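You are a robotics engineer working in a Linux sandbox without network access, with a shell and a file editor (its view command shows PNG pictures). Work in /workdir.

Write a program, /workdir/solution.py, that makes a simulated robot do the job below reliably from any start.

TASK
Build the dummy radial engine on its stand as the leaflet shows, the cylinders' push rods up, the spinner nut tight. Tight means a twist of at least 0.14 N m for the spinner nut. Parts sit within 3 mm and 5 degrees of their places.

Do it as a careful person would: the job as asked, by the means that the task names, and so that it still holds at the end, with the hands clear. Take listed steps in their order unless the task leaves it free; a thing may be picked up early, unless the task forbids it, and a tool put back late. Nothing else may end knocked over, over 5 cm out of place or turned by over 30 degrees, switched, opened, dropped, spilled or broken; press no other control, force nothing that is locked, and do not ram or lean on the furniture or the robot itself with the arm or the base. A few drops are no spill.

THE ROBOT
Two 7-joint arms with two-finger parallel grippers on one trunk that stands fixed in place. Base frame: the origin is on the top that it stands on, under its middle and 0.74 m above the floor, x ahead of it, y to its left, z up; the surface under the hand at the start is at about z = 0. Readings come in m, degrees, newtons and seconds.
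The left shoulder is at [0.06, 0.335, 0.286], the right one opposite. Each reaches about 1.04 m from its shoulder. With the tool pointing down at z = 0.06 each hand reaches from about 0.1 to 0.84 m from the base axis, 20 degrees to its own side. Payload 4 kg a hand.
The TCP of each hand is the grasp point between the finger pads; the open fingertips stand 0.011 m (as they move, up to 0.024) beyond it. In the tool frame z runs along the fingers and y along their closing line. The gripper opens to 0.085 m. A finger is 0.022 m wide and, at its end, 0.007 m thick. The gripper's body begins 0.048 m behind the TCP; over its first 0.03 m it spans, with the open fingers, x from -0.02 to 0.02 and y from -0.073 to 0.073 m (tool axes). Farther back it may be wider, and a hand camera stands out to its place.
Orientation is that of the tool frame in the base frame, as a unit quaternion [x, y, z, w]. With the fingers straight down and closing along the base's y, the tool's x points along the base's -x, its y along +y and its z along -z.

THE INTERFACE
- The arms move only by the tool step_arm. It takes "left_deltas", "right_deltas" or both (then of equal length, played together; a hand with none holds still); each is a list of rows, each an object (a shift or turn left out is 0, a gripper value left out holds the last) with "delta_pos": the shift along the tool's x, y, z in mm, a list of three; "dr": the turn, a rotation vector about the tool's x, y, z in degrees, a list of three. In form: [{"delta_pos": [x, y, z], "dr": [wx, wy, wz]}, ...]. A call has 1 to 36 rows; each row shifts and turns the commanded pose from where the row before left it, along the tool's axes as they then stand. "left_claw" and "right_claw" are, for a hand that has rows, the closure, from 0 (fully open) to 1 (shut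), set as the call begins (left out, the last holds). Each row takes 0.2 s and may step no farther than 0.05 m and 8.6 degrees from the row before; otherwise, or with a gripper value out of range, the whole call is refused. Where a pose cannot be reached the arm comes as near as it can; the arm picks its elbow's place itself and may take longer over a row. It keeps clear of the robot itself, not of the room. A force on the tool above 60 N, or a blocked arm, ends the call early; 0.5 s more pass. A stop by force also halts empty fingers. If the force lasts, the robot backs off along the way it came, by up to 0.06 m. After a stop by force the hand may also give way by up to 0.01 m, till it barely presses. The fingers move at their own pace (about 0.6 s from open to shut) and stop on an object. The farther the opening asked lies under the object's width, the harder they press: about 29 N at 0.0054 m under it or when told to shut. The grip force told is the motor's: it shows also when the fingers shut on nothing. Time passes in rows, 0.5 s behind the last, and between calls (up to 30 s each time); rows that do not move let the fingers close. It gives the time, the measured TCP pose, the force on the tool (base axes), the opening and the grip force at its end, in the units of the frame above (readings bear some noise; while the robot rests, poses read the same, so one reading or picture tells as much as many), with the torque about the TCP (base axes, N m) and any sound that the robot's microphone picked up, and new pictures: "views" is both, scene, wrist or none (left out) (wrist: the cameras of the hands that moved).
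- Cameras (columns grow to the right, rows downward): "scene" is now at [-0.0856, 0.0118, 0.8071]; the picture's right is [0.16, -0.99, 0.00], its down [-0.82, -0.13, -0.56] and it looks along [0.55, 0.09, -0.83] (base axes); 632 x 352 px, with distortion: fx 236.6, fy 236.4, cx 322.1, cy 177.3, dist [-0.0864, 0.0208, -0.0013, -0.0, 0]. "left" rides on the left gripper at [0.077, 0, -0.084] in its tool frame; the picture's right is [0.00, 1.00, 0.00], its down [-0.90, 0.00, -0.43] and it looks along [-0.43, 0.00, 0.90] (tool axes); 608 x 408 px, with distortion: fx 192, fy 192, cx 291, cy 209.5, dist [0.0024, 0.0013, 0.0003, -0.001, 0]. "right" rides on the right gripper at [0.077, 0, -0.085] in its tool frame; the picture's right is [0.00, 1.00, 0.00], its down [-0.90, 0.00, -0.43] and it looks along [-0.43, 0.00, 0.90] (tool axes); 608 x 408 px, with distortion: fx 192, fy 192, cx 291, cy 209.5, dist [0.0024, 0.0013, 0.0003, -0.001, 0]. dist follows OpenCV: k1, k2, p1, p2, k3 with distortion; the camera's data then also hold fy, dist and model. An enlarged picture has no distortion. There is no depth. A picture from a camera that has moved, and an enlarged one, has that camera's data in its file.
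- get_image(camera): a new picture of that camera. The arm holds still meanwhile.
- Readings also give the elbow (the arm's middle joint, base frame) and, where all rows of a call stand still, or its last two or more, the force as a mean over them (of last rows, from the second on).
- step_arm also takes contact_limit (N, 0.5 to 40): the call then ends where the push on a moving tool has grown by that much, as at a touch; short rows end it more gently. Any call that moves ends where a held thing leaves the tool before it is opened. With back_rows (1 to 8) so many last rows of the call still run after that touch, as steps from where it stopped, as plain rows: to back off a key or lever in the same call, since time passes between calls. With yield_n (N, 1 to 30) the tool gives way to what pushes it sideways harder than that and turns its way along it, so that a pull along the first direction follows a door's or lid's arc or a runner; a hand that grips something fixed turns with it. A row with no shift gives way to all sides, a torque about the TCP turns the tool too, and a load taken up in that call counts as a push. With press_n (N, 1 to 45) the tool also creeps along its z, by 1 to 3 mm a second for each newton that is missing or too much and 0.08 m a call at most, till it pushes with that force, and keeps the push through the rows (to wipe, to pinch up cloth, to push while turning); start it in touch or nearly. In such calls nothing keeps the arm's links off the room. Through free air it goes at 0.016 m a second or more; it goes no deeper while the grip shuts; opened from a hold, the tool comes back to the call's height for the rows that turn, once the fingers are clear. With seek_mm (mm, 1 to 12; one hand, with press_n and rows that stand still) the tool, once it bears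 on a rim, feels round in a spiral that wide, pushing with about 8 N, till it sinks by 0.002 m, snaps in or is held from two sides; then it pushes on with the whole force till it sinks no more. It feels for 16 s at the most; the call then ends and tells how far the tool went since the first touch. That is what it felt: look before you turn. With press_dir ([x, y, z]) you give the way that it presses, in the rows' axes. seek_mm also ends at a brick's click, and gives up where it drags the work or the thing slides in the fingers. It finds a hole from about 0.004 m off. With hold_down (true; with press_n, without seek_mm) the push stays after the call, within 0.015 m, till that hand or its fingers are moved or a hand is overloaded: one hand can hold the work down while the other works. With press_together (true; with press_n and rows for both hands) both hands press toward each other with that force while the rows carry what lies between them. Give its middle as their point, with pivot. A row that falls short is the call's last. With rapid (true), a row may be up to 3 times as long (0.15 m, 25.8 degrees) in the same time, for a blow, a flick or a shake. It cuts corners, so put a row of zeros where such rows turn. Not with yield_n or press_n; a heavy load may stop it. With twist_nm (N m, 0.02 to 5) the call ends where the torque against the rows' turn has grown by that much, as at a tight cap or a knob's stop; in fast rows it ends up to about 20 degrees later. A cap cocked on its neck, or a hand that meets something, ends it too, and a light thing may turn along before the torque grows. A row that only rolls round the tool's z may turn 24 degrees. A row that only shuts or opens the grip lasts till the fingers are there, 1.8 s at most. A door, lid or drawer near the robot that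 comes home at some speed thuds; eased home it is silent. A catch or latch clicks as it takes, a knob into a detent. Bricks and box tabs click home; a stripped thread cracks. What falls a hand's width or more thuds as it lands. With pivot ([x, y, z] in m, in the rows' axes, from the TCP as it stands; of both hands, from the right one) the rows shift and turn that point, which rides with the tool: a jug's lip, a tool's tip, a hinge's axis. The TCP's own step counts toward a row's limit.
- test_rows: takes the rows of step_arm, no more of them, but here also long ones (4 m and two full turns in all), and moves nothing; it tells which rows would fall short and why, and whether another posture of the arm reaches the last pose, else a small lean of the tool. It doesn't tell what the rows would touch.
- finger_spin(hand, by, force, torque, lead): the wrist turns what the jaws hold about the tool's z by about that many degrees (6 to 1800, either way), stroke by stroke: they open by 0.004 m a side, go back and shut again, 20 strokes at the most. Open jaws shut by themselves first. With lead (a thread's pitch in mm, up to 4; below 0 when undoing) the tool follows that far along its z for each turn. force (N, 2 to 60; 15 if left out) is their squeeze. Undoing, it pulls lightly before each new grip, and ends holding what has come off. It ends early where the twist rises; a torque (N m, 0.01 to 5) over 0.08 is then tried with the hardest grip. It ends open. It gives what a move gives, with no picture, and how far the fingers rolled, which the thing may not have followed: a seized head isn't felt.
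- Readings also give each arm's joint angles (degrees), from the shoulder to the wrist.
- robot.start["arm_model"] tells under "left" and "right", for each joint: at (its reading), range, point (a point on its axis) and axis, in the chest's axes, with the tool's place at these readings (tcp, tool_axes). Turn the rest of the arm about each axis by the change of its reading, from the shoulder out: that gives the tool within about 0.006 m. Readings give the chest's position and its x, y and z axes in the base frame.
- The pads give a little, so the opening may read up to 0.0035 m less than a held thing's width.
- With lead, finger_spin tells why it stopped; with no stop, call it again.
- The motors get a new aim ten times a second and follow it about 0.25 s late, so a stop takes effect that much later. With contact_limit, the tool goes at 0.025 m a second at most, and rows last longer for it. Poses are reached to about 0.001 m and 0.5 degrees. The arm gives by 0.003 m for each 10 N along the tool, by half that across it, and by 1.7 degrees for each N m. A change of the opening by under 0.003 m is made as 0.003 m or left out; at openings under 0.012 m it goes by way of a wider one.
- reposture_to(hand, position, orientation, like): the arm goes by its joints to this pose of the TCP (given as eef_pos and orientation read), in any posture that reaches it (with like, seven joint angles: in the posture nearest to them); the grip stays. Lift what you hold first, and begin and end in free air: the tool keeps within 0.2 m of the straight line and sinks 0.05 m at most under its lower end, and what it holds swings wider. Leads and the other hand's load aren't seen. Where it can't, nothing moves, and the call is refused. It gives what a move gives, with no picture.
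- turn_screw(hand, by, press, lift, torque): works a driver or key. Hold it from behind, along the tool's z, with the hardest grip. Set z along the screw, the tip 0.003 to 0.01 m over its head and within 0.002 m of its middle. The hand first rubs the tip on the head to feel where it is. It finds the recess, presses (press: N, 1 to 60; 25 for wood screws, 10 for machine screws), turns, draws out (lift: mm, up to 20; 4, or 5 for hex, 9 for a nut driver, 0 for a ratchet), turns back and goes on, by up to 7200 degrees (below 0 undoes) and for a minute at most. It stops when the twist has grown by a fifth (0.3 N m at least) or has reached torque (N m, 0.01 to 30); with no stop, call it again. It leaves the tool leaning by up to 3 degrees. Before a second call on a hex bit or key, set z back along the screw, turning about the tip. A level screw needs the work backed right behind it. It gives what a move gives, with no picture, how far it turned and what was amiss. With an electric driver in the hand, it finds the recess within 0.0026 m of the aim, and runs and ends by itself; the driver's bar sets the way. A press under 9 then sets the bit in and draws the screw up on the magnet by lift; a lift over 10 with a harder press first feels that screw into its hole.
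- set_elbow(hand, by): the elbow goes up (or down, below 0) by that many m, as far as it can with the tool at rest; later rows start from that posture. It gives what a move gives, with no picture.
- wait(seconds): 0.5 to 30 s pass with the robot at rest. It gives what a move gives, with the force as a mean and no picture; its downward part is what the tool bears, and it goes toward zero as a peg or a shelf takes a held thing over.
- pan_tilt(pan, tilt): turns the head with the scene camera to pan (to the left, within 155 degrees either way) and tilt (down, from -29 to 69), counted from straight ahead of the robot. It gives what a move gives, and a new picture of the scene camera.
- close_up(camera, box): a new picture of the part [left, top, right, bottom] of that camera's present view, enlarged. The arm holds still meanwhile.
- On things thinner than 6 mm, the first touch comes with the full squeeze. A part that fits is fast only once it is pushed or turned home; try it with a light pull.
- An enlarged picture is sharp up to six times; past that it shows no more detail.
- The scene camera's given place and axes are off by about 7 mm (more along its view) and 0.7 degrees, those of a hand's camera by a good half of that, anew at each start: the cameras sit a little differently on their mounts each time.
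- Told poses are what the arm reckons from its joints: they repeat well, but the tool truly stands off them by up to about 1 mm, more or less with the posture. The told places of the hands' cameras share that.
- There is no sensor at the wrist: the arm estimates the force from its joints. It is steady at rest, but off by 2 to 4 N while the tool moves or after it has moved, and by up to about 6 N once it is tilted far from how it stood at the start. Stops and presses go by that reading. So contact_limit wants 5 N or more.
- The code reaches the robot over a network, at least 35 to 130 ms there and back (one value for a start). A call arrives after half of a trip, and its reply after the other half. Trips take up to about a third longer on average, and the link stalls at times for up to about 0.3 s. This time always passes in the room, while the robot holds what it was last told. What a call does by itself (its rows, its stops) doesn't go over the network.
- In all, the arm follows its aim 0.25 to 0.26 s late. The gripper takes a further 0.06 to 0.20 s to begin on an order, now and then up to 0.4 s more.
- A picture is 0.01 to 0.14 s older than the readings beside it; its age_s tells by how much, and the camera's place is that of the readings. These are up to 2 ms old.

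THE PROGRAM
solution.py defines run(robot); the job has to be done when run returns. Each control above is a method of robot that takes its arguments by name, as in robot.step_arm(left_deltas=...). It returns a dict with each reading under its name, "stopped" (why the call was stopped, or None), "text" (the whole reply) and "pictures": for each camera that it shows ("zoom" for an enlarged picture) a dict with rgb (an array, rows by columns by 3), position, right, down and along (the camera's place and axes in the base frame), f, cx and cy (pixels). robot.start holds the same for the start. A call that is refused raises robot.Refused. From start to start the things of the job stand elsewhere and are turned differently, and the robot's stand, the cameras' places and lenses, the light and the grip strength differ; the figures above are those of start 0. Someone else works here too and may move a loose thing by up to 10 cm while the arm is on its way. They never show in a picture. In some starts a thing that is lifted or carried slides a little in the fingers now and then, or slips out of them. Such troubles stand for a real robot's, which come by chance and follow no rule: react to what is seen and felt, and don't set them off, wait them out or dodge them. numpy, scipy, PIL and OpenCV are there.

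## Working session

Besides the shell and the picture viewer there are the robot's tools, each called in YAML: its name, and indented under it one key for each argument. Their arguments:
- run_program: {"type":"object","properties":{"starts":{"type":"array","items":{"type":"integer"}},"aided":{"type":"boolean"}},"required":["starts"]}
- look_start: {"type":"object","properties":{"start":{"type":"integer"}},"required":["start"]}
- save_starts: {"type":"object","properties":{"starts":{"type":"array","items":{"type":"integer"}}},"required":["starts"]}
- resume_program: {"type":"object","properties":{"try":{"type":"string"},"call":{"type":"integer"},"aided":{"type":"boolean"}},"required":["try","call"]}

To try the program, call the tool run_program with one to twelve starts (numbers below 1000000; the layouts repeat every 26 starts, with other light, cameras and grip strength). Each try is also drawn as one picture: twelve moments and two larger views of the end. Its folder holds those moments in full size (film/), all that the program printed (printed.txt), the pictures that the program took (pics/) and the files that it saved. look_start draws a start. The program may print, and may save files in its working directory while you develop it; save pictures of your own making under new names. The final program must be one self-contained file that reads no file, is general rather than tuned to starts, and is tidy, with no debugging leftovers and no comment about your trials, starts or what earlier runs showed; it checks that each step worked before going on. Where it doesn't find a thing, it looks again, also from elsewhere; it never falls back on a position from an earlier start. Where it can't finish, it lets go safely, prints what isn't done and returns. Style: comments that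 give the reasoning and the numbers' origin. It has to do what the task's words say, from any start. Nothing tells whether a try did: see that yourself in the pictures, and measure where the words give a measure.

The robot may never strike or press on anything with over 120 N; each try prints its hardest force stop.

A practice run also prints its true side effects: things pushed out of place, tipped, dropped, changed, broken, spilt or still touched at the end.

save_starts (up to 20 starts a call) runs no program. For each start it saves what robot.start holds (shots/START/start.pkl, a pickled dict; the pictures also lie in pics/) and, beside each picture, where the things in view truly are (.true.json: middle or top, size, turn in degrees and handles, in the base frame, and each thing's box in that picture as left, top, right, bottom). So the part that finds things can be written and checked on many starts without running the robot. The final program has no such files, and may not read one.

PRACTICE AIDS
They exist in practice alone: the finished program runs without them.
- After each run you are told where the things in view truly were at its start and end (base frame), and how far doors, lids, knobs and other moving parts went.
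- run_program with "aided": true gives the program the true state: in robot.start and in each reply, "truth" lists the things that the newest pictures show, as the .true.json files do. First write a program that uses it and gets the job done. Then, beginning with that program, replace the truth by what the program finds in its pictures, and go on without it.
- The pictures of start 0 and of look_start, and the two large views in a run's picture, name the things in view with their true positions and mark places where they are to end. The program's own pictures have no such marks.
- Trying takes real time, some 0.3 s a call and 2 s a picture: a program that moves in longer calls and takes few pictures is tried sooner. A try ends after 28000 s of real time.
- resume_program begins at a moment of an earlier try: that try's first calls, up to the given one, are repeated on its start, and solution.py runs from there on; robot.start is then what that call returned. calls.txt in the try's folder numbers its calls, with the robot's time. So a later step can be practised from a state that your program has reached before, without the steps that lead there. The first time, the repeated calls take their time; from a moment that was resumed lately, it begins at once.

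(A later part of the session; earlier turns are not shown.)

```bash
cd /workdir && cat src/h_job.py
```

```text
# ---------------------------------------------------------------- the job

TIGHT = 0.14                # N m
NUT_PITCH = 1.25            # mm, an M8 thread


class Job:
    def __init__(self, cell):
        self.cell, self.room, self.bench = cell, cell.room, Bench(cell)
        self.planner = Planner(self.bench)
        self.builder = self.planner.builder
        self.calibrated = []
        self.plan = None            # the one being carried out
        self.upset = False          # whether a step was broken off, so that the hands may be anywhere

    def prepare(self):
        """Take stock before building, while the table round the stand is open to view."""
        self.call_up(self.builder)
        for _ in islice(self.looks(), 3):
            if self.bench.complete():
                break

    def call_up(self, arm):
        """Send the other arm out of the way; calibrate this one's camera before its first work."""
        for other in self.cell.arms:
            if other is not arm:
                other.park()
        if arm in self.calibrated:
            return
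        engine = self.bench.engine_shape()
        if arm is self.builder:
            stand = arm.calibrate(engine, self.room.stand)
            # The stand's middle line runs through the slot that points at the wall.
            self.room.stand = min((stand @ about('z', k * 360 / 7) for k in range(7)),
                                  key=lambda pose: heading_change(pose, self.room.table @ about('z', 90)))
        else:
            with suppress(Setback):         # fetching gets by with the camera's told place
                arm.calibrate(engine, self.room.stand)
        self.calibrated.append(arm)

    # ---- finding

    def look_at(self, place, distance, again=None):
        """Survey a place from as nearly above as an arm can get."""
        for arm in sorted(self.cell.arms, key=lambda arm: arm is not self.builder):
            turns = sorted(range(0, 360, 30), key=lambda turn: -about('z', turn)[:3, 0] @ arm.pose[:3, 0])
            poses = (arm.pose_to_see(place * [1, 1, 0], distance * farther, turn, lean)
                     for farther, lean in ((1, 25), (1, 5), (1.05, 45), (1.15, -15)) for turn in turns)
            pose = next((pose for pose in poses if len(arm.postures_for([pose]))), None)
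            if pose is not None:
                self.call_up(arm)
                arm.travel([pose])
                if not self.bench.things and not self.bench.fitted:
                    self.bench.refine_leaflet(arm.look())
                return self.bench.survey(arm, place, 1.3 * distance, again)

    def look_with_head(self):
        for arm in self.cell.arms:
            arm.park()
        self.cell.head.align(self.bench.engine_shape(), self.room.stand)
        self.bench.survey(self.cell.head, self.room.stand[:3, 3], 0.62)

    def look_at_strangers(self):
        """What could not be told from afar may be a part that lies in shadow or askew."""
        places = [place for place, outline in self.bench.strangers if self.room.from_stand(place) < 0.5
                  and np.ptp(outline, axis=0).max() < 2.6 * self.bench.due.shape.radius + 0.02]
        for place in sorted(places, key=self.room.from_stand)[:4]:
            if not self.bench.complete():
                self.look_at(place, 0.24)

    def look_closer(self):
        """Make sure of the doubtful things, for as long as a part is missing."""
        for thing in [thing for thing in self.bench.things if not thing.sure]:
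            if thing in self.bench.things and not self.bench.complete():
                with suppress(Setback):
                    self.look_at(thing.middle, 0.24, thing)

    def looks(self):
        """Look for parts from one place after another, yielding after each."""
        stand = self.room.stand[:3, 3]
        looks = [partial(self.look_at, stand, 0.48), self.look_with_head, self.look_at_strangers]
        for aside in (0.3, -0.1), (-0.3, -0.1), (0, -0.2), (0.4, 0.25), (-0.4, 0.25):
            looks += [partial(self.look_at, stand + self.room.table[:3, :2] @ aside, 0.45)]
        for look in looks + [self.look_at_strangers]:
            with suppress(Setback):
                look()
            self.look_closer()
            yield

    def choose(self):
        self.look_closer()
        for _ in chain([None], self.looks()):
            if plan := self.planner.clear_rim() or self.planner.plan(self.bench.loose(self.bench.due)):
                return plan
            if plan := self.planner.make_room():
                return plan
        raise Unfinished(f'no {self.bench.due.name} can be found and reached')

    # ---- picking up and setting down

    def approach(self):
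        """Bring a hand over a part, and look again from there, till plan and sight agree."""
        plan = self.choose()
        for _ in range(5):
            self.plan, arm, thing = plan, plan.arm, plan.thing
            log_plan(plan)  # DEV
            self.call_up(arm)
            arm.travel(plan.way)
            arm.set_fingers(plan.opening)
            self.bench.survey(arm, thing.middle, 0.14, again=thing)
            plan = self.planner.plan([new for new in self.bench.loose(thing.kind) if norm(new.middle - thing.middle) < 0.03])
            if not (plan and plan.arm is arm and arm.is_near(plan.way[0])):
                self.planner.failed.append(self.plan)
                plan = plan or self.choose()
            elif arm.can_glide(plan.way):
                if abs(arm.opening - plan.opening) > 3 * MM:
                    arm.set_fingers(plan.opening)
                return plan
        raise Setback(f'the {thing.kind.name} cannot be made out from close by')

    def drag(self, plan):
        """Press on the part with about 8 N (the arm gives 3 mm for 10 N) and draw it along."""
        arm, (_, touch, end, above) = plan.arm, plan.way
        plan.thing.sure = False
        arm.glide(shift(z=0.02) @ touch)
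        arm.glide(shift(z=-2.5 * MM) @ touch, contact_limit=10)
        st(arm, 'press')  # DEV
        if arm.pose[2, 3] > touch[2, 3] + 3 * MM:
            raise Setback(f'the fingers met something over the {plan.thing.kind.name}')
        arm.glide(shift(z=arm.aim[2, 3] - end[2, 3]) @ end, stride=0.004)
        st(arm, 'dragged')  # DEV
        arm.glide(above)
        plan.thing.pose = plan.goal[0]
        self.bench.survey(arm, plan.thing.middle, 0.14, again=plan.thing)

    def pick_up(self, plan):
        arm, thing, grasp, (_, tool, *way_out) = plan.arm, plan.thing, plan.grasp, plan.way
        thing.sure = False          # if the fingers miss it, it has to be looked at anew
        arm.glide(tool @ shift(z=-0.045))
        if not arm.glide(tool, contact_limit=7) and norm((arm.aim - tool)[:3, 3]) > 2 * MM:
            raise Setback(f'the fingers met something beside the {thing.kind.name}')
        arm.set_fingers(0)
        st(arm, 'shut')  # DEV
        # The pads give by up to 3.5 mm; a part that is taken aslant may turn in them and get narrower still.
        if not -(10 if plan.fetch else 4) * MM < arm.opening - grasp.span < 4 * MM:
            raise Setback(f'the fingers missed the {thing.kind.name}')
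        self.bench.things.remove(thing)
        arm.load, arm.held, arm.plan = thing.kind, inv(grasp.tool), plan
        for pose in way_out:
            arm.glide(pose)

    def measure_load(self, arm):
        """Find the part's pose in the fingers, and tell whether that worked.

        They centre it, but it may have been taken off its middle or have slid down. One picture
        hardly tells the two apart, so the smaller and the downward shifts are preferred. A true
        fit has a merit over 1.1, a wrong one about 0.6.
        """
        kind, shape = arm.load, arm.load.shape
        view = arm.look(apply(arm.aim @ arm.held, shape.middle), 0.15 if kind is CYLINDER else 0.11)
        expected, axes = view.tool @ arm.held, about('z', heading(view.tool[:3, 1]) - 90)
        leeway = (0.7, 0.3, 0.5, 0.2, 1 if kind in (CYLINDER, PROPELLER) else 0.3,
                  {CYLINDER: 0.5, PROPELLER: 2}.get(kind, 0))
        fits = []
        for step in [(x, 0, 0) for x in np.arange(-12, 12.1, 1.5)] + [(0, 0, -z) for z in np.arange(1.5, 10, 1.5)]:
            pose, share = view.refine(shape, frame(apply(axes, step) * MM) @ expected, leeway, axes, (8, 5, 3, 3))
            doubt = np.abs(apply(inv(axes), (pose - expected)[:3, 3])) / MM @ (0.025, 0, 0.015)
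            fits += [(merit + share - doubt, pose) for merit, _ in view.search(shape, [pose], 0)]
        merit, pose = max(fits, key=lambda fit: fit[0], default=(0, expected))
        log_held(arm, view, expected, pose, merit)  # DEV
        if merit > 0.85:
            arm.held = inv(view.tool) @ pose
        return merit > 0.85

    def let_go(self, arm, play=8 * MM):
        arm.load = None
        arm.set_fingers(arm.opening + play)
        arm.glide(arm.aim @ shift(z=-0.07))

    def set_down(self, plan):
        arm, kind, (pose, way) = plan.arm, plan.thing.kind, plan.goal
        arm.travel(way)
        arm.glide(shift(z=0.035) @ way[1])
        known = self.measure_load(arm)
        if arm.glide(shift(z=0.006) @ pose @ inv(arm.held), contact_limit=8):
            arm.glide(shift(z=-2 * MM) @ pose @ inv(arm.held), contact_limit=5)
        st(arm, 'set down')  # DEV
        if known and self.height_over(arm, pose) > 0.012:
            raise Setback(f'something lies where the {kind.name} was to be put down')
        self.bench.things.append(Thing(kind, pose, 2, sure=known and plan.grasp.rights))     # on its side it may roll
        self.let_go(arm, 12 * MM)

    # ---- fitting

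    @staticmethod
    def height_over(arm, seat):
        return (arm.pose @ arm.held - seat)[2, 3]

    def feel_for_wall(self, arm, seat, out):
        """Correct a cylinder's place in the fingers by two touches: its inner flange on the wall's
        top, and then its outer flange, which reaches 3 mm lower, against the wall's face."""
        on_top = WALL_TOP + 9.7 * MM - CYLINDER.seat
        arm.glide(seat @ shift(out, 0, on_top + 8 * MM) @ inv(arm.held))
        if not arm.glide(seat @ shift(out, 0, on_top - 6 * MM) @ inv(arm.held), stride=1.5 * MM, contact_limit=5):
            arm.held = inv(arm.pose) @ shift(z=on_top - self.height_over(arm, seat)) @ arm.pose @ arm.held
        st(arm, 'feel top')  # DEV
        arm.glide(seat @ shift(out, 0, on_top + 1.2 * MM) @ inv(arm.held))
        if not arm.glide(seat @ shift(-8 * MM, 0, on_top + 1.2 * MM) @ inv(arm.held), stride=1.5 * MM, contact_limit=5):
            miss = -0.6 * MM - (inv(seat) @ arm.pose @ arm.held)[0, 3]
            log('feel', miss / MM)  # DEV
            arm.held = inv(arm.pose) @ frame(miss * seat[:3, 0]) @ arm.pose @ arm.held
        st(arm, 'feel face')  # DEV

    def slide_into_slot(self, arm, seat, attempt):
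        """The flanges leave 0.6 mm on each side of the wall, so they go in one after the other.

        The larger, outer one passes the wall's top with room to spare and is then drawn against
        the wall, which puts the inner one clear of it. Later attempts go by feel.
        """
        if attempt:
            self.feel_for_wall(arm, seat, (4.5 * MM, 1.5 * MM)[attempt - 1])
        for out, up in np.array([(2, 26), (2, 22), (-0.8, 22), (-0.8, 17), (0, 3), (0, -2)][2 * bool(attempt):]) * MM:
            arm.glide(seat @ shift(out, 0, up) @ inv(arm.held), contact_limit=8)
            if self.height_over(arm, seat) > max(up, 2 * MM) + 2 * MM:
                return False
        return True

    def lower_onto_shaft(self, arm, seat):
        """The shaft's tip guides a hole that is within 1 mm. Where the part catches, on the tip or
        on the shoulder under the thread, the hand feels for the way."""
        kind = arm.load
        on_tip = SHAFT_TOP - kind.seat
        # The height to aim at and the one that counts as home. The fingertips reach below the thin washer,
        # so it is let go a little above its seat. The nut comes to rest on the thread, 5 mm under the tip.
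        end, home = {WASHER: (5 * MM, 10 * MM), NUT: (on_tip - 8 * MM, on_tip - 2.5 * MM)}.get(kind, (-2 * MM, 3 * MM))
        entry = (COVER.shape.top + COVER.seat - RING.seat) if kind is RING else on_tip      # the ring meets the cover's boss
        arm.glide(shift(z=on_tip + 4 * MM) @ seat @ inv(arm.held))
        for _ in range(4):
            arm.glide(shift(z=end - self.height_over(arm, seat)) @ arm.aim, contact_limit=6 if kind is NUT else 8)
            if self.height_over(arm, seat) < home:
                return True
            log('caught', round(self.height_over(arm, seat) / MM, 1))  # DEV
            arm.press_down([{'delta_pos': [0, 0, 0]}] * 3, 9, seek_mm=4)
            if self.height_over(arm, seat) > entry - 2.5 * MM:
                break
        return False

    def spin(self, arm, degrees, torque, **options):
        """Turn the nut on; tells whether the twist rose to the torque."""
        arm.command('finger_spin', None, hand=arm.side, by=degrees, force=15, torque=torque, **options)
        stop = self.cell.reading['stopped']
        log('spin', torque, stop, self.cell.reading.get('fingers rolled'))  # DEV
        if stop and 'twist' not in stop:
            raise Unfinished(f'the nut cannot be turned: {stop}')
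        return stop is not None

    def screw_down(self, arm):
        """Start the nut under a light push, run it down, tighten it, and prove that it bears the twist.

        A weak grip slides round it at about 0.2 N m, so only the tightening asks for that much.
        """
        for _ in range(NUT_START // 50):
            arm.press_down([{'dr': [0, 0, 10]}] * 5, 5)
        arm.load = None
        for _ in range(6):
            if self.spin(arm, 1080, TIGHT, lead=NUT_PITCH):
                self.spin(arm, 45, TIGHT + 0.08)
                if self.spin(arm, 30, TIGHT + 0.02) and abs(self.cell.reading['fingers rolled']) < 15:
                    return True
        return False

    def square_up(self, arm, seat, grasp):
        """The round hub may turn in the fingers as it goes on. Then it is taken again and turned back."""
        poses = [seat @ about('z', turn) for turn in range(-60, 61)]
        for _ in range(4):
            view = arm.look()
            view.screens += self.bench.engine()
            found = view.search(PROPELLER.shape, poses, 0, view.colours['wood'], keep=1)
            turn = heading((inv(seat) @ found[0][1])[:3, 0]) if found else 0
            log('square', turn, found[0][0], truth_near(PROPELLER, seat[:3, 3]))  # DEV
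            if abs(turn) < 1.5:
                return
            tool = seat @ about('z', turn) @ grasp.tool
            arm.glide(tool @ shift(z=-0.03))
            arm.glide(tool, contact_limit=7)
            arm.set_fingers(0)
            arm.glide(seat @ grasp.tool, contact_limit=15)
            self.let_go(arm)

    def is_seated(self, arm, part):
        shape = part.kind.shape
        view = arm.look(part.middle, 0.15)
        view.screens += self.bench.engine()
        pose, share = view.refine(shape, part.pose, (1, 1, 1, 1, 1, 2))
        log_fitted(view, part, pose, share)  # DEV
        return share > 0.45 and norm((pose - part.pose)[:3, 3]) < 2.5 * MM and heading_change(pose, part.pose) < 4

    def fit(self, plan):
        arm, kind, (seat, way) = plan.arm, plan.thing.kind, plan.goal
        arm.travel(way)
        entry = 28 * MM if kind is CYLINDER else SHAFT_TOP - kind.seat + 8 * MM
        for attempt in range(3):
            arm.glide(shift(z=entry) @ seat @ inv(arm.held))
            if not self.measure_load(arm):
                raise Setback(f'the {kind.name} sits askew in the fingers')
            went_in = self.slide_into_slot(arm, seat, attempt) if kind is CYLINDER else self.lower_onto_shaft(arm, seat)
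            log('depth', fmt(inv(seat) @ arm.pose @ arm.held), arm.force, went_in)  # DEV
            if went_in:
                break
            arm.rise(entry - self.height_over(arm, seat))
        else:
            raise Setback(f'the {kind.name} does not go on')
        tight = kind is not NUT or self.screw_down(arm)
        self.let_go(arm)
        if kind is PROPELLER:
            self.square_up(arm, seat, plan.grasp)
        part = Thing(kind, seat)
        seated = self.is_seated(arm, part)
        arm.rise(max(0.03, CARRY_HEIGHT + 0.01 - arm.aim[2, 3]))
        if not (seated or self.is_seated(arm, part)) or not tight:
            raise Unfinished(f'the {kind.name} is not home')
        self.bench.fitted.append(part)
        if kind is PROPELLER:
            self.room.posts.append((0.118, 0.125))

    # ---- the whole

    def recover(self):
        """After a setback: get the hands up, and put down what they still hold."""
        self.cell.call('wait', seconds=2)       # what fell comes to rest
        for arm in self.cell.arms:
            arm.aim = arm.pose
            if arm.load is None and arm.aim[2, 3] < 0.2 and arm.squeezes:
                arm.set_fingers(max(arm.opening + 8 * MM, 0.03))
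            if arm.aim[2, 3] < 0.2:
                arm.rise(min(0.1, 0.2 - arm.aim[2, 3]))
            if arm.load:
                plan = arm.plan
                plan.points = self.bench.obstacles()
                plan.goal = self.planner.way_to_spot(plan)
                if plan.goal is None:
                    raise Setback(f'there is no place to put the {arm.load.name} down')
                self.set_down(plan)
        self.upset = False

    def advance(self):
        """Move parts till one more sits on the engine."""
        self.planner.failed = []
        for _ in range(16):
            snapshot(self)  # DEV
            try:
                if self.upset:
                    self.recover()
                plan = self.approach()
                if plan.grasp is None:
                    self.drag(plan)
                    continue
                self.pick_up(plan)
                if not plan.fetch:
                    return self.fit(plan)
                self.set_down(plan)
            except Setback as setback:
                print(f'Setback: {setback}.')
                if isinstance(setback, Slip):
                    self.bench.things.append(Thing(setback.kind, setback.kind.lying(UPRIGHT, setback.place), sure=False))
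                self.upset = True
                self.planner.failed += [self.plan] * (self.plan is not None)
        raise Unfinished(f'the {self.bench.due.name} could not be fitted')

    def build(self):
        self.prepare()
        for _ in STEPS:
            self.advance()

    def withdraw(self):
        """Leave the hands empty and clear. What cannot be put on a free spot goes back where it was taken."""
        with suppress(Setback):
            self.recover()
        for arm in self.cell.arms:
            with suppress(Setback):
                if arm.load:
                    plan = arm.plan
                    plan.goal = plan.thing.pose, [plan.way[-1], plan.way[1], plan.way[0]]
                    self.set_down(plan)
                arm.park()


def run(robot):
    cell = Cell(robot)
    try:
        cell.room = survey_room(cell)
    except Setback as setback:
        print(f'Nothing is done: {setback}.')
        return
    job = Job(cell)
    try:
        job.build()
        print('The engine is built and its nut is tight.')
    except (Setback, Unfinished) as trouble:
        left = ', '.join(kind.name for kind in STEPS[len(job.bench.fitted):])
        print(f'Not finished: {trouble}. Still to be fitted: {left}.')
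    job.withdraw()
```

```bash
cd /workdir && cat src/d_arm.py src/e_cell.py
```

```text
# ---------------------------------------------------------------- the arms

class Chain:
    """An arm's kinematics from the robot's own model, for many postures (radians) at once."""

    def __init__(self, model, chest):
        self.axes = np.array(model['axis']) / norm(model['axis'], axis=1)[:, None]
        self.points = np.array(model['point']) + chest
        self.tool = frame(np.add(model['tcp'], chest), Rotation.from_matrix(np.transpose(model['tool_axes'])).as_matrix())
        self.low, self.high = np.radians(model['range']).T
        self.low[5] = 6 * DEG           # the wrist stays bent one way: the robot refuses moves that end with it straight
        # Restate the model for all readings zero: the arm then stands upright, its axes along z and y.
        self.tool, self.points, self.axes = (v[0] for v in self.forward(-np.radians([model['at']])))

    def forward(self, postures):
        """The tool's poses, and a point and the direction of each joint's axis."""
        moved, points, axes = np.tile(np.eye(4), (len(postures), 1, 1)), [], []
        for point, axis, angles in zip(self.points, self.axes, postures.T):
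            points.append(moved[:, :3, :3] @ point + moved[:, :3, 3])
            axes.append(moved[:, :3, :3] @ axis)
            moved[:, :3, :3] = moved[:, :3, :3] @ Rotation.from_rotvec(np.outer(angles, axis)).as_matrix()
            moved[:, :3, 3] = points[-1] - moved[:, :3, :3] @ point
        return moved @ self.tool, np.stack(points, 1), np.stack(axes, 1)

    def settle(self, postures, poses, rounds=3):
        """The least change of the joints that puts the tool at the poses, as step_arm makes it."""
        for _ in range(rounds):
            tools, points, axes = self.forward(postures)
            miss = np.hstack([poses[..., :3, 3] - tools[:, :3, 3],
                              Rotation.from_matrix(poses[..., :3, :3] @ tools[:, :3, :3].mT).as_rotvec()])
            slopes = np.concatenate([np.cross(axes, tools[:, None, :3, 3] - points), axes], 2)
            change = slopes @ np.linalg.solve(slopes.mT @ slopes + 1e-5 * np.eye(6), miss[..., None])
            postures = postures + np.clip(change[..., 0], -0.5, 0.5)
        return postures, np.abs(miss).max(1) < 2 * MM

    def postures(self, pose):
        """Postures for a pose: the elbow all round its circle, shoulder and wrist both ways."""
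        shoulder, elbow, wrist = self.points[[1, 3, 5]]
        upper, fore = norm(elbow - shoulder), norm(wrist - elbow)
        span = apply(pose @ inv(self.tool), wrist) - shoulder
        cosine = (span @ span - upper ** 2 - fore ** 2) / (2 * upper * fore)
        if abs(cosine) >= 1:
            return np.empty((0, 7))
        bend = Rotation.from_euler('y', np.arccos(cosine))
        aimed = Rotation.align_vectors([span], [upper * UP + bend.apply(fore * UP)])[0]
        swings = Rotation.from_rotvec(np.outer(np.arange(0, 360, 12) * DEG, span / norm(span))) * aimed
        wrists = (swings * bend).inv() * Rotation.from_matrix((pose @ inv(self.tool))[:3, :3])
        ways = [(euler, euler * [1, -1, 1] + [np.pi, 0, np.pi])
                for euler in (swings.as_euler('ZYZ'), wrists.as_euler('ZYZ'))]
        angles = np.vstack([np.column_stack([a, np.full(len(a), np.arccos(cosine)), b])
                            for a in ways[0] for b in ways[1]]) * self.axes.sum(1).round()
        return self.settle((angles + np.pi) % (2 * np.pi) - np.pi, pose, rounds=2)[0]


# Spheres around the links: (first joint, last joint, share of the way between them, radius).
LINK_BALLS = np.array([(1, 3, share, 0.075) for share in (0.4, 0.6, 0.8, 1)]
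                      + [(3, 5, share, 0.06) for share in (0.25, 0.5, 0.75, 1)])
# Spheres around the wrist, the gripper's body and the camera: x, y, z in the tool frame and radius.
HAND_BALLS = np.array([(0, 0, -0.25, 0.055), (0, 0, -0.19, 0.055), (0, 0, -0.13, 0.05),
                       (0, 0.035, -0.075, 0.04), (0, -0.035, -0.075, 0.04),
                       (0.075, 0.03, -0.1, 0.03), (0.075, -0.03, -0.1, 0.03)])

# The camera leans 25.5 degrees toward the fingers, and its rows run along their closing line.
CAMERA_TURN = about('y', -25.5) @ about('z', 90)


class Arm:
    """One arm with its gripper and camera."""

    def __init__(self, cell, side):
        self.cell, self.side = cell, side
        self.chain = Chain(cell.reading['arm_model'][side], cell.reading['chest position'])
        self.level = 0.0                # the table's height by this arm's readings; poses here are free of it
        self.aim = self.pose            # as last commanded: the arm scatters around this, not around its reading
        self.lens = cell.reading['pictures'][side]
        self.mount = frame(apply(inv(self.pose), self.lens['position'])) @ CAMERA_TURN     # as told, in the tool frame
        self.offset = np.zeros(3)       # from the pictures' reckoning of places to that of the readings
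        self.correction = np.eye(4)     # from the camera's told pose to its true one
        self.load = None                # the kind of the part in the fingers
        self.held = None                # its pose in the tool frame
        self.plan = None                # and the plan by which it was taken
        self.random = np.random.default_rng(0)

    @property
    def pose(self):
        turn = Rotation.from_quat(self.cell.reading[self.side + '_orientation'])
        return frame(self.cell.reading[self.side + '_eef_pos'] - self.level * UP, turn.as_matrix())

    @property
    def posture(self):
        return np.radians(self.cell.reading[self.side + '_joint angles'])

    @property
    def opening(self):
        return self.cell.reading[self.side + '_gripper_width']

    @property
    def force(self):
        return np.array(self.cell.reading[self.side + '_ft_force'])

    @property
    def squeezes(self):
        return self.cell.reading[self.side + '_gripper_force'] > 3

    # ---- planning

    def balls(self, postures):
        """Centres and radii of spheres around the arm; those of fingers and load come last."""
        tools, joints, _ = self.chain.forward(postures)
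        first, last = (joints[:, LINK_BALLS[:, k].astype(int)] for k in (0, 1))
        riders = [*HAND_BALLS, *((0, side * (self.opening / 2 + 0.01), 0, 0.025) for side in (1, -1))]
        if self.load:
            riders += [(*apply(self.held, centre), radius) for centre, radius in self.load.balls]
        riders = np.array(riders)
        centres = [first + LINK_BALLS[:, 2:3] * (last - first),
                   riders[:, :3] @ tools[:, :3, :3].mT + tools[:, None, :3, 3]]
        return np.concatenate(centres, 1), np.r_[LINK_BALLS[:, 3], riders[:, 3]]

    @cached_property
    def parked(self):
        """Upper arm upright and forearm level, pointing as far from the other arm as the wall allows."""
        postures = np.radians([[inward, 0, 0, 90, 0, 20, 0] for inward in range(-30, 91, 15)])
        centres, radii = self.balls(postures)
        return postures[np.argmax(np.minimum((self.cell.room.gap(centres) - radii).min(1), 0.02))]

    def room_to_spare(self, postures, at_work=False, now=False):
        """Each sphere's and joint's margin, with the other arm parked or as it is now.

        At work the hand may come down among the parts.
        """
        centres, radii = self.balls(postures)
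        gaps = self.cell.room.gap(centres)
        links, rigid = len(LINK_BALLS), len(LINK_BALLS) + len(HAND_BALLS)
        among_parts = self.cell.room.gap_over_parts(centres)
        if at_work:
            among_parts[:, links + 2:] = centres[:, links + 2:, 2] - 0.005
            among_parts[:, rigid:] = 1
        gaps = np.minimum(gaps, among_parts)
        for arm in self.cell.arms:
            foot = arm.chain.points[1]
            column = off_segment(centres, foot * [1, 1, 0], foot) - 0.07
            if arm is self:             # the upper arm cannot hit its own column, the hand can hit both
                column[:, :links // 2] = 1
                elbows = centres[:, None, links // 2 - 1]
                column[:, links:] = np.minimum(column[:, links:], off_segment(centres[:, links:], foot, elbows) - 0.07)
            else:                       # the robot itself refuses to come much closer than 20 mm
                theirs, sizes = arm.balls((arm.posture if now else arm.parked)[None])
                column = np.minimum(column, (norm(centres[:, :, None] - theirs, axis=3) - sizes).min(2) - 0.02)
            gaps = np.minimum(gaps, column)
        limits = np.minimum(postures - self.chain.low, self.chain.high - postures) - 4 * DEG
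        return np.hstack([gaps - radii, limits])

    def follow(self, starts, poses, slack=0.0):
        """The postures from which straight moves lead through the poses, and each one's least margin."""
        postures, least = starts, np.full(len(starts), 0.06)
        for pose in [step for a, b in zip(poses, poses[1:]) for step in between(a, b, 0.03, 8)]:
            if len(postures):
                postures, reached = self.chain.settle(postures, pose)
                least = np.minimum(least, self.room_to_spare(postures, at_work=True).min(1))
                least = np.minimum(least, (postures[:, 3] - 12 * DEG) / 4)      # a straight elbow stalls
                good = reached & (least > -slack)
                starts, postures, least = starts[good], postures[good], least[good]
        return starts, least

    def postures_for(self, poses):
        """Postures in free air at the first pose that suit all the poses, best first."""
        starts = self.chain.postures(poses[0])
        if len(starts):
            starts = starts[self.room_to_spare(starts).min(1) > 0]
        starts, least = self.follow(starts, [poses[0], *poses])
        elbow_height = self.chain.forward(starts)[1][:, 3, 2] if len(starts) else 0
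        cost = norm((starts - self.posture) * [1, 1, 1, 1, 0.7, 1, 0.4], axis=1) - 10 * least - 2 * elbow_height
        return starts[np.argsort(cost)]

    def is_near(self, pose):
        return norm((pose - self.aim)[:3, 3]) < 0.025 and heading_change(pose, self.aim) < 17

    def can_glide(self, poses):
        """The arm gets into a planned posture only nearly, hence the slack."""
        log('glide margin', self.follow(self.posture[None], [self.aim, *poses], 1)[1].round(3))  # DEV
        return len(self.follow(self.posture[None], [self.aim, *poses], slack=0.012)[0]) > 0

    def route(self, goals, roundabout=False):
        """Postures that lead to one of the goals: straight, or by way of two that are raised and varied."""
        start, carrying = self.posture, self.load is not None
        allowed = np.minimum(self.room_to_spare(start[None], now=True) - 2 * MM, 0)

        def free(a, b):
            line = np.linspace(a, b, 2 + int(np.abs(b - a).max() / (2.5 * DEG)))
            if carrying and self.cell.room.inside_table(self.chain.forward(line)[0][:, :3, 3]).min() < 0:
                return False
            return (self.room_to_spare(line, now=True) >= allowed).all()

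        for attempt in range(60 * roundabout, 900):
            carrying &= attempt < 300       # a load stays over the table if it can, in case it slips
            spread = attempt % 300 / 300
            goal = goals[min(int(self.random.exponential(15 * spread)), len(goals) - 1)]
            if not roundabout and free(start, goal):
                return [start, goal]
            ends = np.array([start, goal])
            raised = self.chain.forward(ends)[0]
            raised[:, 2, 3] += self.random.uniform(0.03, min(0.1 + 3 * spread, 0.35), 2)
            a, b = self.chain.settle(ends, raised)[0] + self.random.normal(0, 0.6 * spread, (2, 7))
            for path in ([start, a, goal], [start, b, goal], [start, a, b, goal]):
                if all(free(*leg) for leg in zip(path, path[1:])):
                    return path
        raise Setback(f'the {self.side} arm finds no free way')

    # ---- moving

    def travel(self, poses):
        """Go through the air to the first pose, in a posture that suits all of them."""
        goals = self.postures_for(poses)
        if not len(goals):
            raise Setback(f'the {self.side} arm cannot reach')
        self.travel_to(goals)

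    def travel_to(self, goals):
        """The robot may refuse a leg for reasons of its own; then another route is tried from where the arm is."""
        for attempt in range(4):
            path = self.route(goals, roundabout=attempt > 0)
            with suppress(Refusal):
                for start, end in zip(path, path[1:]):
                    self._leg(start, end)
                return
        raise Setback(f'the robot refuses to move its {self.side} arm there')

    def park(self):
        goal = np.r_[self.parked[:6], np.clip(self.posture[6], -2.8, 2.8)]
        if np.abs(goal - self.posture).max() > 10 * DEG:
            self.travel_to([goal])

    def _leg(self, start, end):
        """reposture_to goes straight in the joints only while the tool stays near the straight line."""
        tools = self.chain.forward(np.linspace(start, end, 15))[0]
        way = tools[:, :3, 3]
        if off_segment(way, way[0], way[-1]).max() < 0.14 and way[:, 2].min() > min(way[[0, -1], 2]) - 0.03:
            try:
                self.command('reposture_to', shift(z=-self.level) @ tools[-1], hand=self.side, position=way[-1].tolist(),
                             orientation=Rotation.from_matrix(tools[-1, :3, :3]).as_quat().tolist(),
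                             like=np.degrees(end).tolist())
                return
            except Refusal:
                if np.abs(end - start).max() < 30 * DEG:
                    raise
        self._leg(start, (start + end) / 2)
        self._leg((start + end) / 2, end)

    def glide(self, pose, stride=0.02, **options):
        """Move the tool straight; tells whether it got there (False after a touch with contact_limit)."""
        poses = [self.aim] + between(self.aim, pose, stride, 6)
        for first in range(0, len(poses) - 1, 36):
            piece = poses[first:first + 37]
            steps = [step_of(inv(a) @ b) for a, b in zip(piece, piece[1:])]
            rows = [{'delta_pos': (s[:3] / MM).tolist(), 'dr': (s[3:] / DEG).tolist()} for s in steps]
            if not self.command('step_arm', piece[-1], **{self.side + '_deltas': rows}, **options):
                return False
        return True

    def command(self, tool, aim, **arguments):
        """Make a move toward an aim (None if the robot feels its own way); False if it ended early."""
        reply = self.cell.call(tool, **arguments)
        short = reply['stopped'] is None and 'out of reach' in reply['text']
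        self.aim = self.pose if aim is None or reply['stopped'] or short else aim
        if self.load and (self.opening < 0.012 or 'left the tool' in str(reply['stopped'])):
            lost, self.load = self.load, None
            raise Slip(lost, self.aim[:3, 3])
        if short or (reply['stopped'] and aim is not None and 'contact_limit' not in arguments):
            raise Setback(f'the {self.side} arm was stopped: {reply["stopped"] or "out of reach"}')
        return reply['stopped'] is None

    def rise(self, height):
        self.glide(shift(z=height) @ self.aim)

    def press_down(self, rows, force, **options):
        down = self.aim[:3, :3].T @ -UP
        self.command('step_arm', None, **{self.side + '_deltas': rows}, press_n=force, press_dir=down.tolist(), **options)

    def set_fingers(self, opening):
        """One still row lasts till the fingers are there."""
        self.cell.call('step_arm', **{self.side + '_deltas': [{'delta_pos': [0, 0, 0]}],
                                      self.side + '_claw': float(np.clip(1 - opening / 0.085, 0, 1))})

    # ---- looking

    def look(self, point=None, width=None):
        """The camera's whole view, or a close-up this wide around a point."""
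        picture = self.cell.picture(self.side, self.lens, self.pose @ self.mount @ self.correction, point, width)
        view = View(picture, self.offset, self.correction)
        view.tool = frame(self.offset) @ view.told @ inv(self.mount)     # steadier than the tool's own reading
        view.screens = [(hand_shape(self.opening, camera=False), view.tool)]
        log_bias(self, view)  # DEV
        return view

    def pose_to_see(self, point, distance, turn, lean=0.0):
        """The tool pose that has a point in the middle of the picture; lean 0 is fingers down."""
        pose = about('z', turn) @ FINGERS_DOWN @ about('y', lean)
        return frame(point - apply(pose @ self.mount, [0, 0, distance])) @ pose

    def calibrate(self, engine, guess):
        """Find the camera's place on its mount from views all round the engine; gives the stand's pose."""
        middle = guess[:3, 3] + 0.02 * UP
        poses = [self.pose_to_see(middle, distance, turn, lean) for turn in range(0, 360, 30)
                 for lean, distance in ((0, 0.25), (-22, 0.33), (30, 0.3))]
        poses = [pose for pose in poses if len(self.postures_for([pose]))]
        marks = lathe((92, 0), (33, 24.5), (0, 96), sides=6)
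        chosen, seen, readings = [], [], []
        while poses and len(seen) < 6 and len(chosen) < 12:
            # The more the views differ, the better they tell the camera's offset from the stand's.
            novelty = [min(heading_change(pose, other) for other in chosen) if chosen
                       else -heading_change(pose, self.pose) for pose in poses]
            chosen.append(poses.pop(int(np.argmax(novelty))))
            try:
                self.travel(chosen[-1:])
            except Setback:
                continue
            view = self.look(middle, 0.32)
            # The stand repeats every 51 degrees, and the camera may sit some 20 mm off along its view.
            tries = [frame(depth * view.pose[:3, 2]) @ guess @ about('z', turn) for depth in np.linspace(-0.02, 0.02, 7)
                     for turn in ([0] if seen else range(-24, 25, 4))]
            fits = [view.refine(engine, pose, (8, 8, 8, 0.7, 0.7, 3), reaches=(8, 6, 4, 3, 3))
                    for _, pose in view.search(engine, tries, 0.035)]
            pose, share = max(fits, key=lambda fit: fit[1], default=(None, 0))
            log_share(share)  # DEV
            if share > 0.7:         # a right fit reaches 0.8 and more, a wrong turn about 0.5
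                guess = frame(np.r_[pose[:2, 3], PLATE_HEIGHT]) @ about('z', heading(pose[:3, 0]))
                seen.append((view, view.project(apply(pose, marks))))
                readings.append(self.pose)
        if len(seen) < 3:
            raise Setback(f'the {self.side} camera cannot make out the stand')
        # The told places of camera and tool differ by the mount, which turns with the hand, and by a level offset.
        slopes = np.vstack([np.hstack([tool[:3, :3], -np.eye(3, 2)]) for tool in readings])
        gaps = np.concatenate([(view.told - tool)[:3, 3] for (view, _), tool in zip(seen, readings)])
        mount, offset = np.split(np.r_[np.linalg.lstsq(slopes, gaps)[0], 0], 2)
        self.mount = frame(mount) @ CAMERA_TURN

        def misfit(step):
            errors = []
            for view, pixels in seen:
                view.pose = frame(offset) @ view.told @ nudge(step[:6])
                errors.append((view.project(apply(guess @ nudge(step[6:]), marks)) - pixels).ravel())
            # A mount is off by some 5 mm (twice that along its view) and 0.5 degrees; the stand is level and on the table.
            return np.r_[np.concatenate(errors) / 2, step / leeway]

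        leeway = np.array([5, 5, 10, 0.5, 0.5, 0.5, 30, 30, 1, 0.1, 0.1, 5]) * np.tile(np.repeat([MM, DEG], 3), 2)
        solved = least_squares(misfit, np.zeros(12), x_scale=leeway, loss='soft_l1')
        stand = guess @ nudge(solved.x[6:])
        above = stand[2, 3] - PLATE_HEIGHT
        self.correction, self.offset, self.level = nudge(solved.x[:6]), offset - above * UP, self.level + above
        self.aim = shift(z=-above) @ self.aim
        log('calibrated', self.side, SHARES, (offset / MM).round(2), (mount / MM).round(2), fmt(self.correction), fmt(stand), np.std(solved.fun[:-12] * 2).round(2))  # DEV
        return frame(stand[:3, 3] - above * UP) @ about('z', heading(stand[:3, 0]))

# ---------------------------------------------------------------- the work place

def gap_to_post(points, foot, radius, height):
    """A lower bound of the distance from an upright cylinder."""
    aside, above = norm(points[..., :2] - foot[:2], axis=-1) - radius, points[..., 2] - height
    return np.where((aside > 0) & (above > 0), np.hypot(aside, above), np.maximum(aside, above))


# Spheres over the foot of the mast and along its pole: x, y, z and radius.
MAST_BALLS = np.array([(x, 0, 0.04, 0.065) for x in (-0.1, -0.05, 0, 0.04)]
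                      + [(-0.16 * share, 0, 0.1 + 0.65 * share, 0.04) for share in np.linspace(0, 0.7, 10)])


class Room:
    """What the arms must keep clear of.

    table: the frame of the table's top, x along it and y toward the wall; bounds: its least and
    greatest x and y in that frame.
    """

    def __init__(self, stand, leaflet, table, bounds):
        self.stand, self.leaflet, self.table, self.bounds = stand, leaflet, table, np.array(bounds)
        self.posts = [(PLATE_RADIUS + 3 * MM, 0.078), (0.02, 0.16)]     # plate with cylinders; shaft with nut

    def gap(self, points):
        """Distance from the wall, the leaflet and the robot's own mast, its foot and its head."""
        return np.min([self.bounds[1, 1] - apply(inv(self.table), points)[..., 1],
                       LEAFLET.gap(apply(inv(self.leaflet), points)) - 0.012,
                       off_segment(points, np.array([0, 0, 0.1]), np.array([-0.16, 0, 0.75])) - 0.05,
                       off_segment(points, np.array([-0.1, 0, 0.05]), np.array([0.03, 0, 0.05])) - 0.06,
                       norm(points - [-0.16, 0, 0.87], axis=-1) - 0.14], axis=0)

    def gap_over_parts(self, points):
        """Distance from the engine and from the layer that the loose parts lie in."""
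        return np.min([points[..., 2] - 0.04]
                      + [gap_to_post(points, self.stand[:3, 3], *post) for post in self.posts], axis=0)

    def inside_table(self, points):
        """The level distance from the table's nearest edge; negative beyond it."""
        local = apply(inv(self.table), points)[..., :2]
        return np.minimum(local - self.bounds[0], self.bounds[1] - local).min(-1)

    def from_stand(self, points):
        return norm(points[..., :2] - self.stand[:2, 3], axis=-1)


class Head:
    """The scene camera on its mast."""

    def __init__(self, cell):
        self.cell, self.lens = cell, cell.reading['pictures']['scene']
        self.offset = np.zeros(3)       # from this camera's reckoning of places to that of the arms

    def turn(self, pan, tilt):
        self.lens = self.cell.call('pan_tilt', pan=float(pan), tilt=float(tilt))['pictures']['scene']
        return View(self.lens, self.offset)

    def look(self, point=None, width=None):
        """The camera's whole view, or a close-up this wide around a point."""
        pose = View(self.lens, self.offset).pose
        return View(self.cell.picture('scene', self.lens, pose, point, width), self.offset)

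    def align(self, engine, stand):
        """Turn to the stand, and take the offset from where it appears. The mast's top is 0.16 m behind the origin."""
        self.turn(heading(stand[:3, 3] + [0.16, 0, 0]), 62)
        for merit, pose in self.look(stand[:3, 3], 0.4).search(engine, [stand], 0.04, keep=1):
            self.offset = self.offset + (stand - pose)[:3, 3]
            log('head', round(merit, 2), (self.offset / MM).round(1))  # DEV


class Cell:
    """The robot and its newest readings."""

    def __init__(self, robot):
        self.robot, self.reading = robot, dict(robot.start)
        self.head, self.arms = Head(self), [Arm(self, side) for side in ('left', 'right')]
        self.room = None

    def call(self, tool, **arguments):
        try:
            reply = getattr(self.robot, tool)(**arguments)
        except self.robot.Refused as refusal:
            raise Refusal(f'{tool} was refused: {refusal}') from refusal
        self.reading.update(reply)
        return reply

    def picture(self, camera, lens, pose, point=None, width=None):
        """A camera's whole picture, or a close-up this wide (m) around a point."""
        if point is None:
            return self.call('get_image', camera=camera)['pictures'][camera]
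        size, local = np.array(lens['rgb'].shape[1::-1]), apply(inv(pose), point)
        half = size / 2 * np.clip(width / local[2] * lens['f'] / size[0], 1 / 6, 1)     # sharp up to six times
        pixel = cv2.projectPoints(local[None], np.zeros(3), np.zeros(3), matrix_of(lens), lens['dist'])[0].ravel()
        middle = np.clip(pixel, half, size - half)
        box = np.r_[middle - half, middle + half].round().astype(int).tolist()
        return self.call('close_up', camera=camera, box=box)['pictures']['zoom']

    def robot_in(self, view):
        """The mask of what the robot itself may hide in a view."""
        mask = view.balls(MAST_BALLS[:, :3], MAST_BALLS[:, 3])
        for arm in self.arms:
            centres, radii = arm.balls(arm.posture[None])
            count = len(LINK_BALLS) if norm(view.eye - arm.pose[:3, 3]) < 0.15 else None    # not the camera's own hand
            column = arm.chain.points[1] * [[1, 1, share] for share in np.linspace(0, 1, 8)]
            mask |= view.balls(np.vstack([column, centres[0, :count]]), np.r_[[0.06] * 8, radii[:count]])
        for shape, pose in view.screens:
            mask |= view.silhouette(shape, pose)
        return mask > 0
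```

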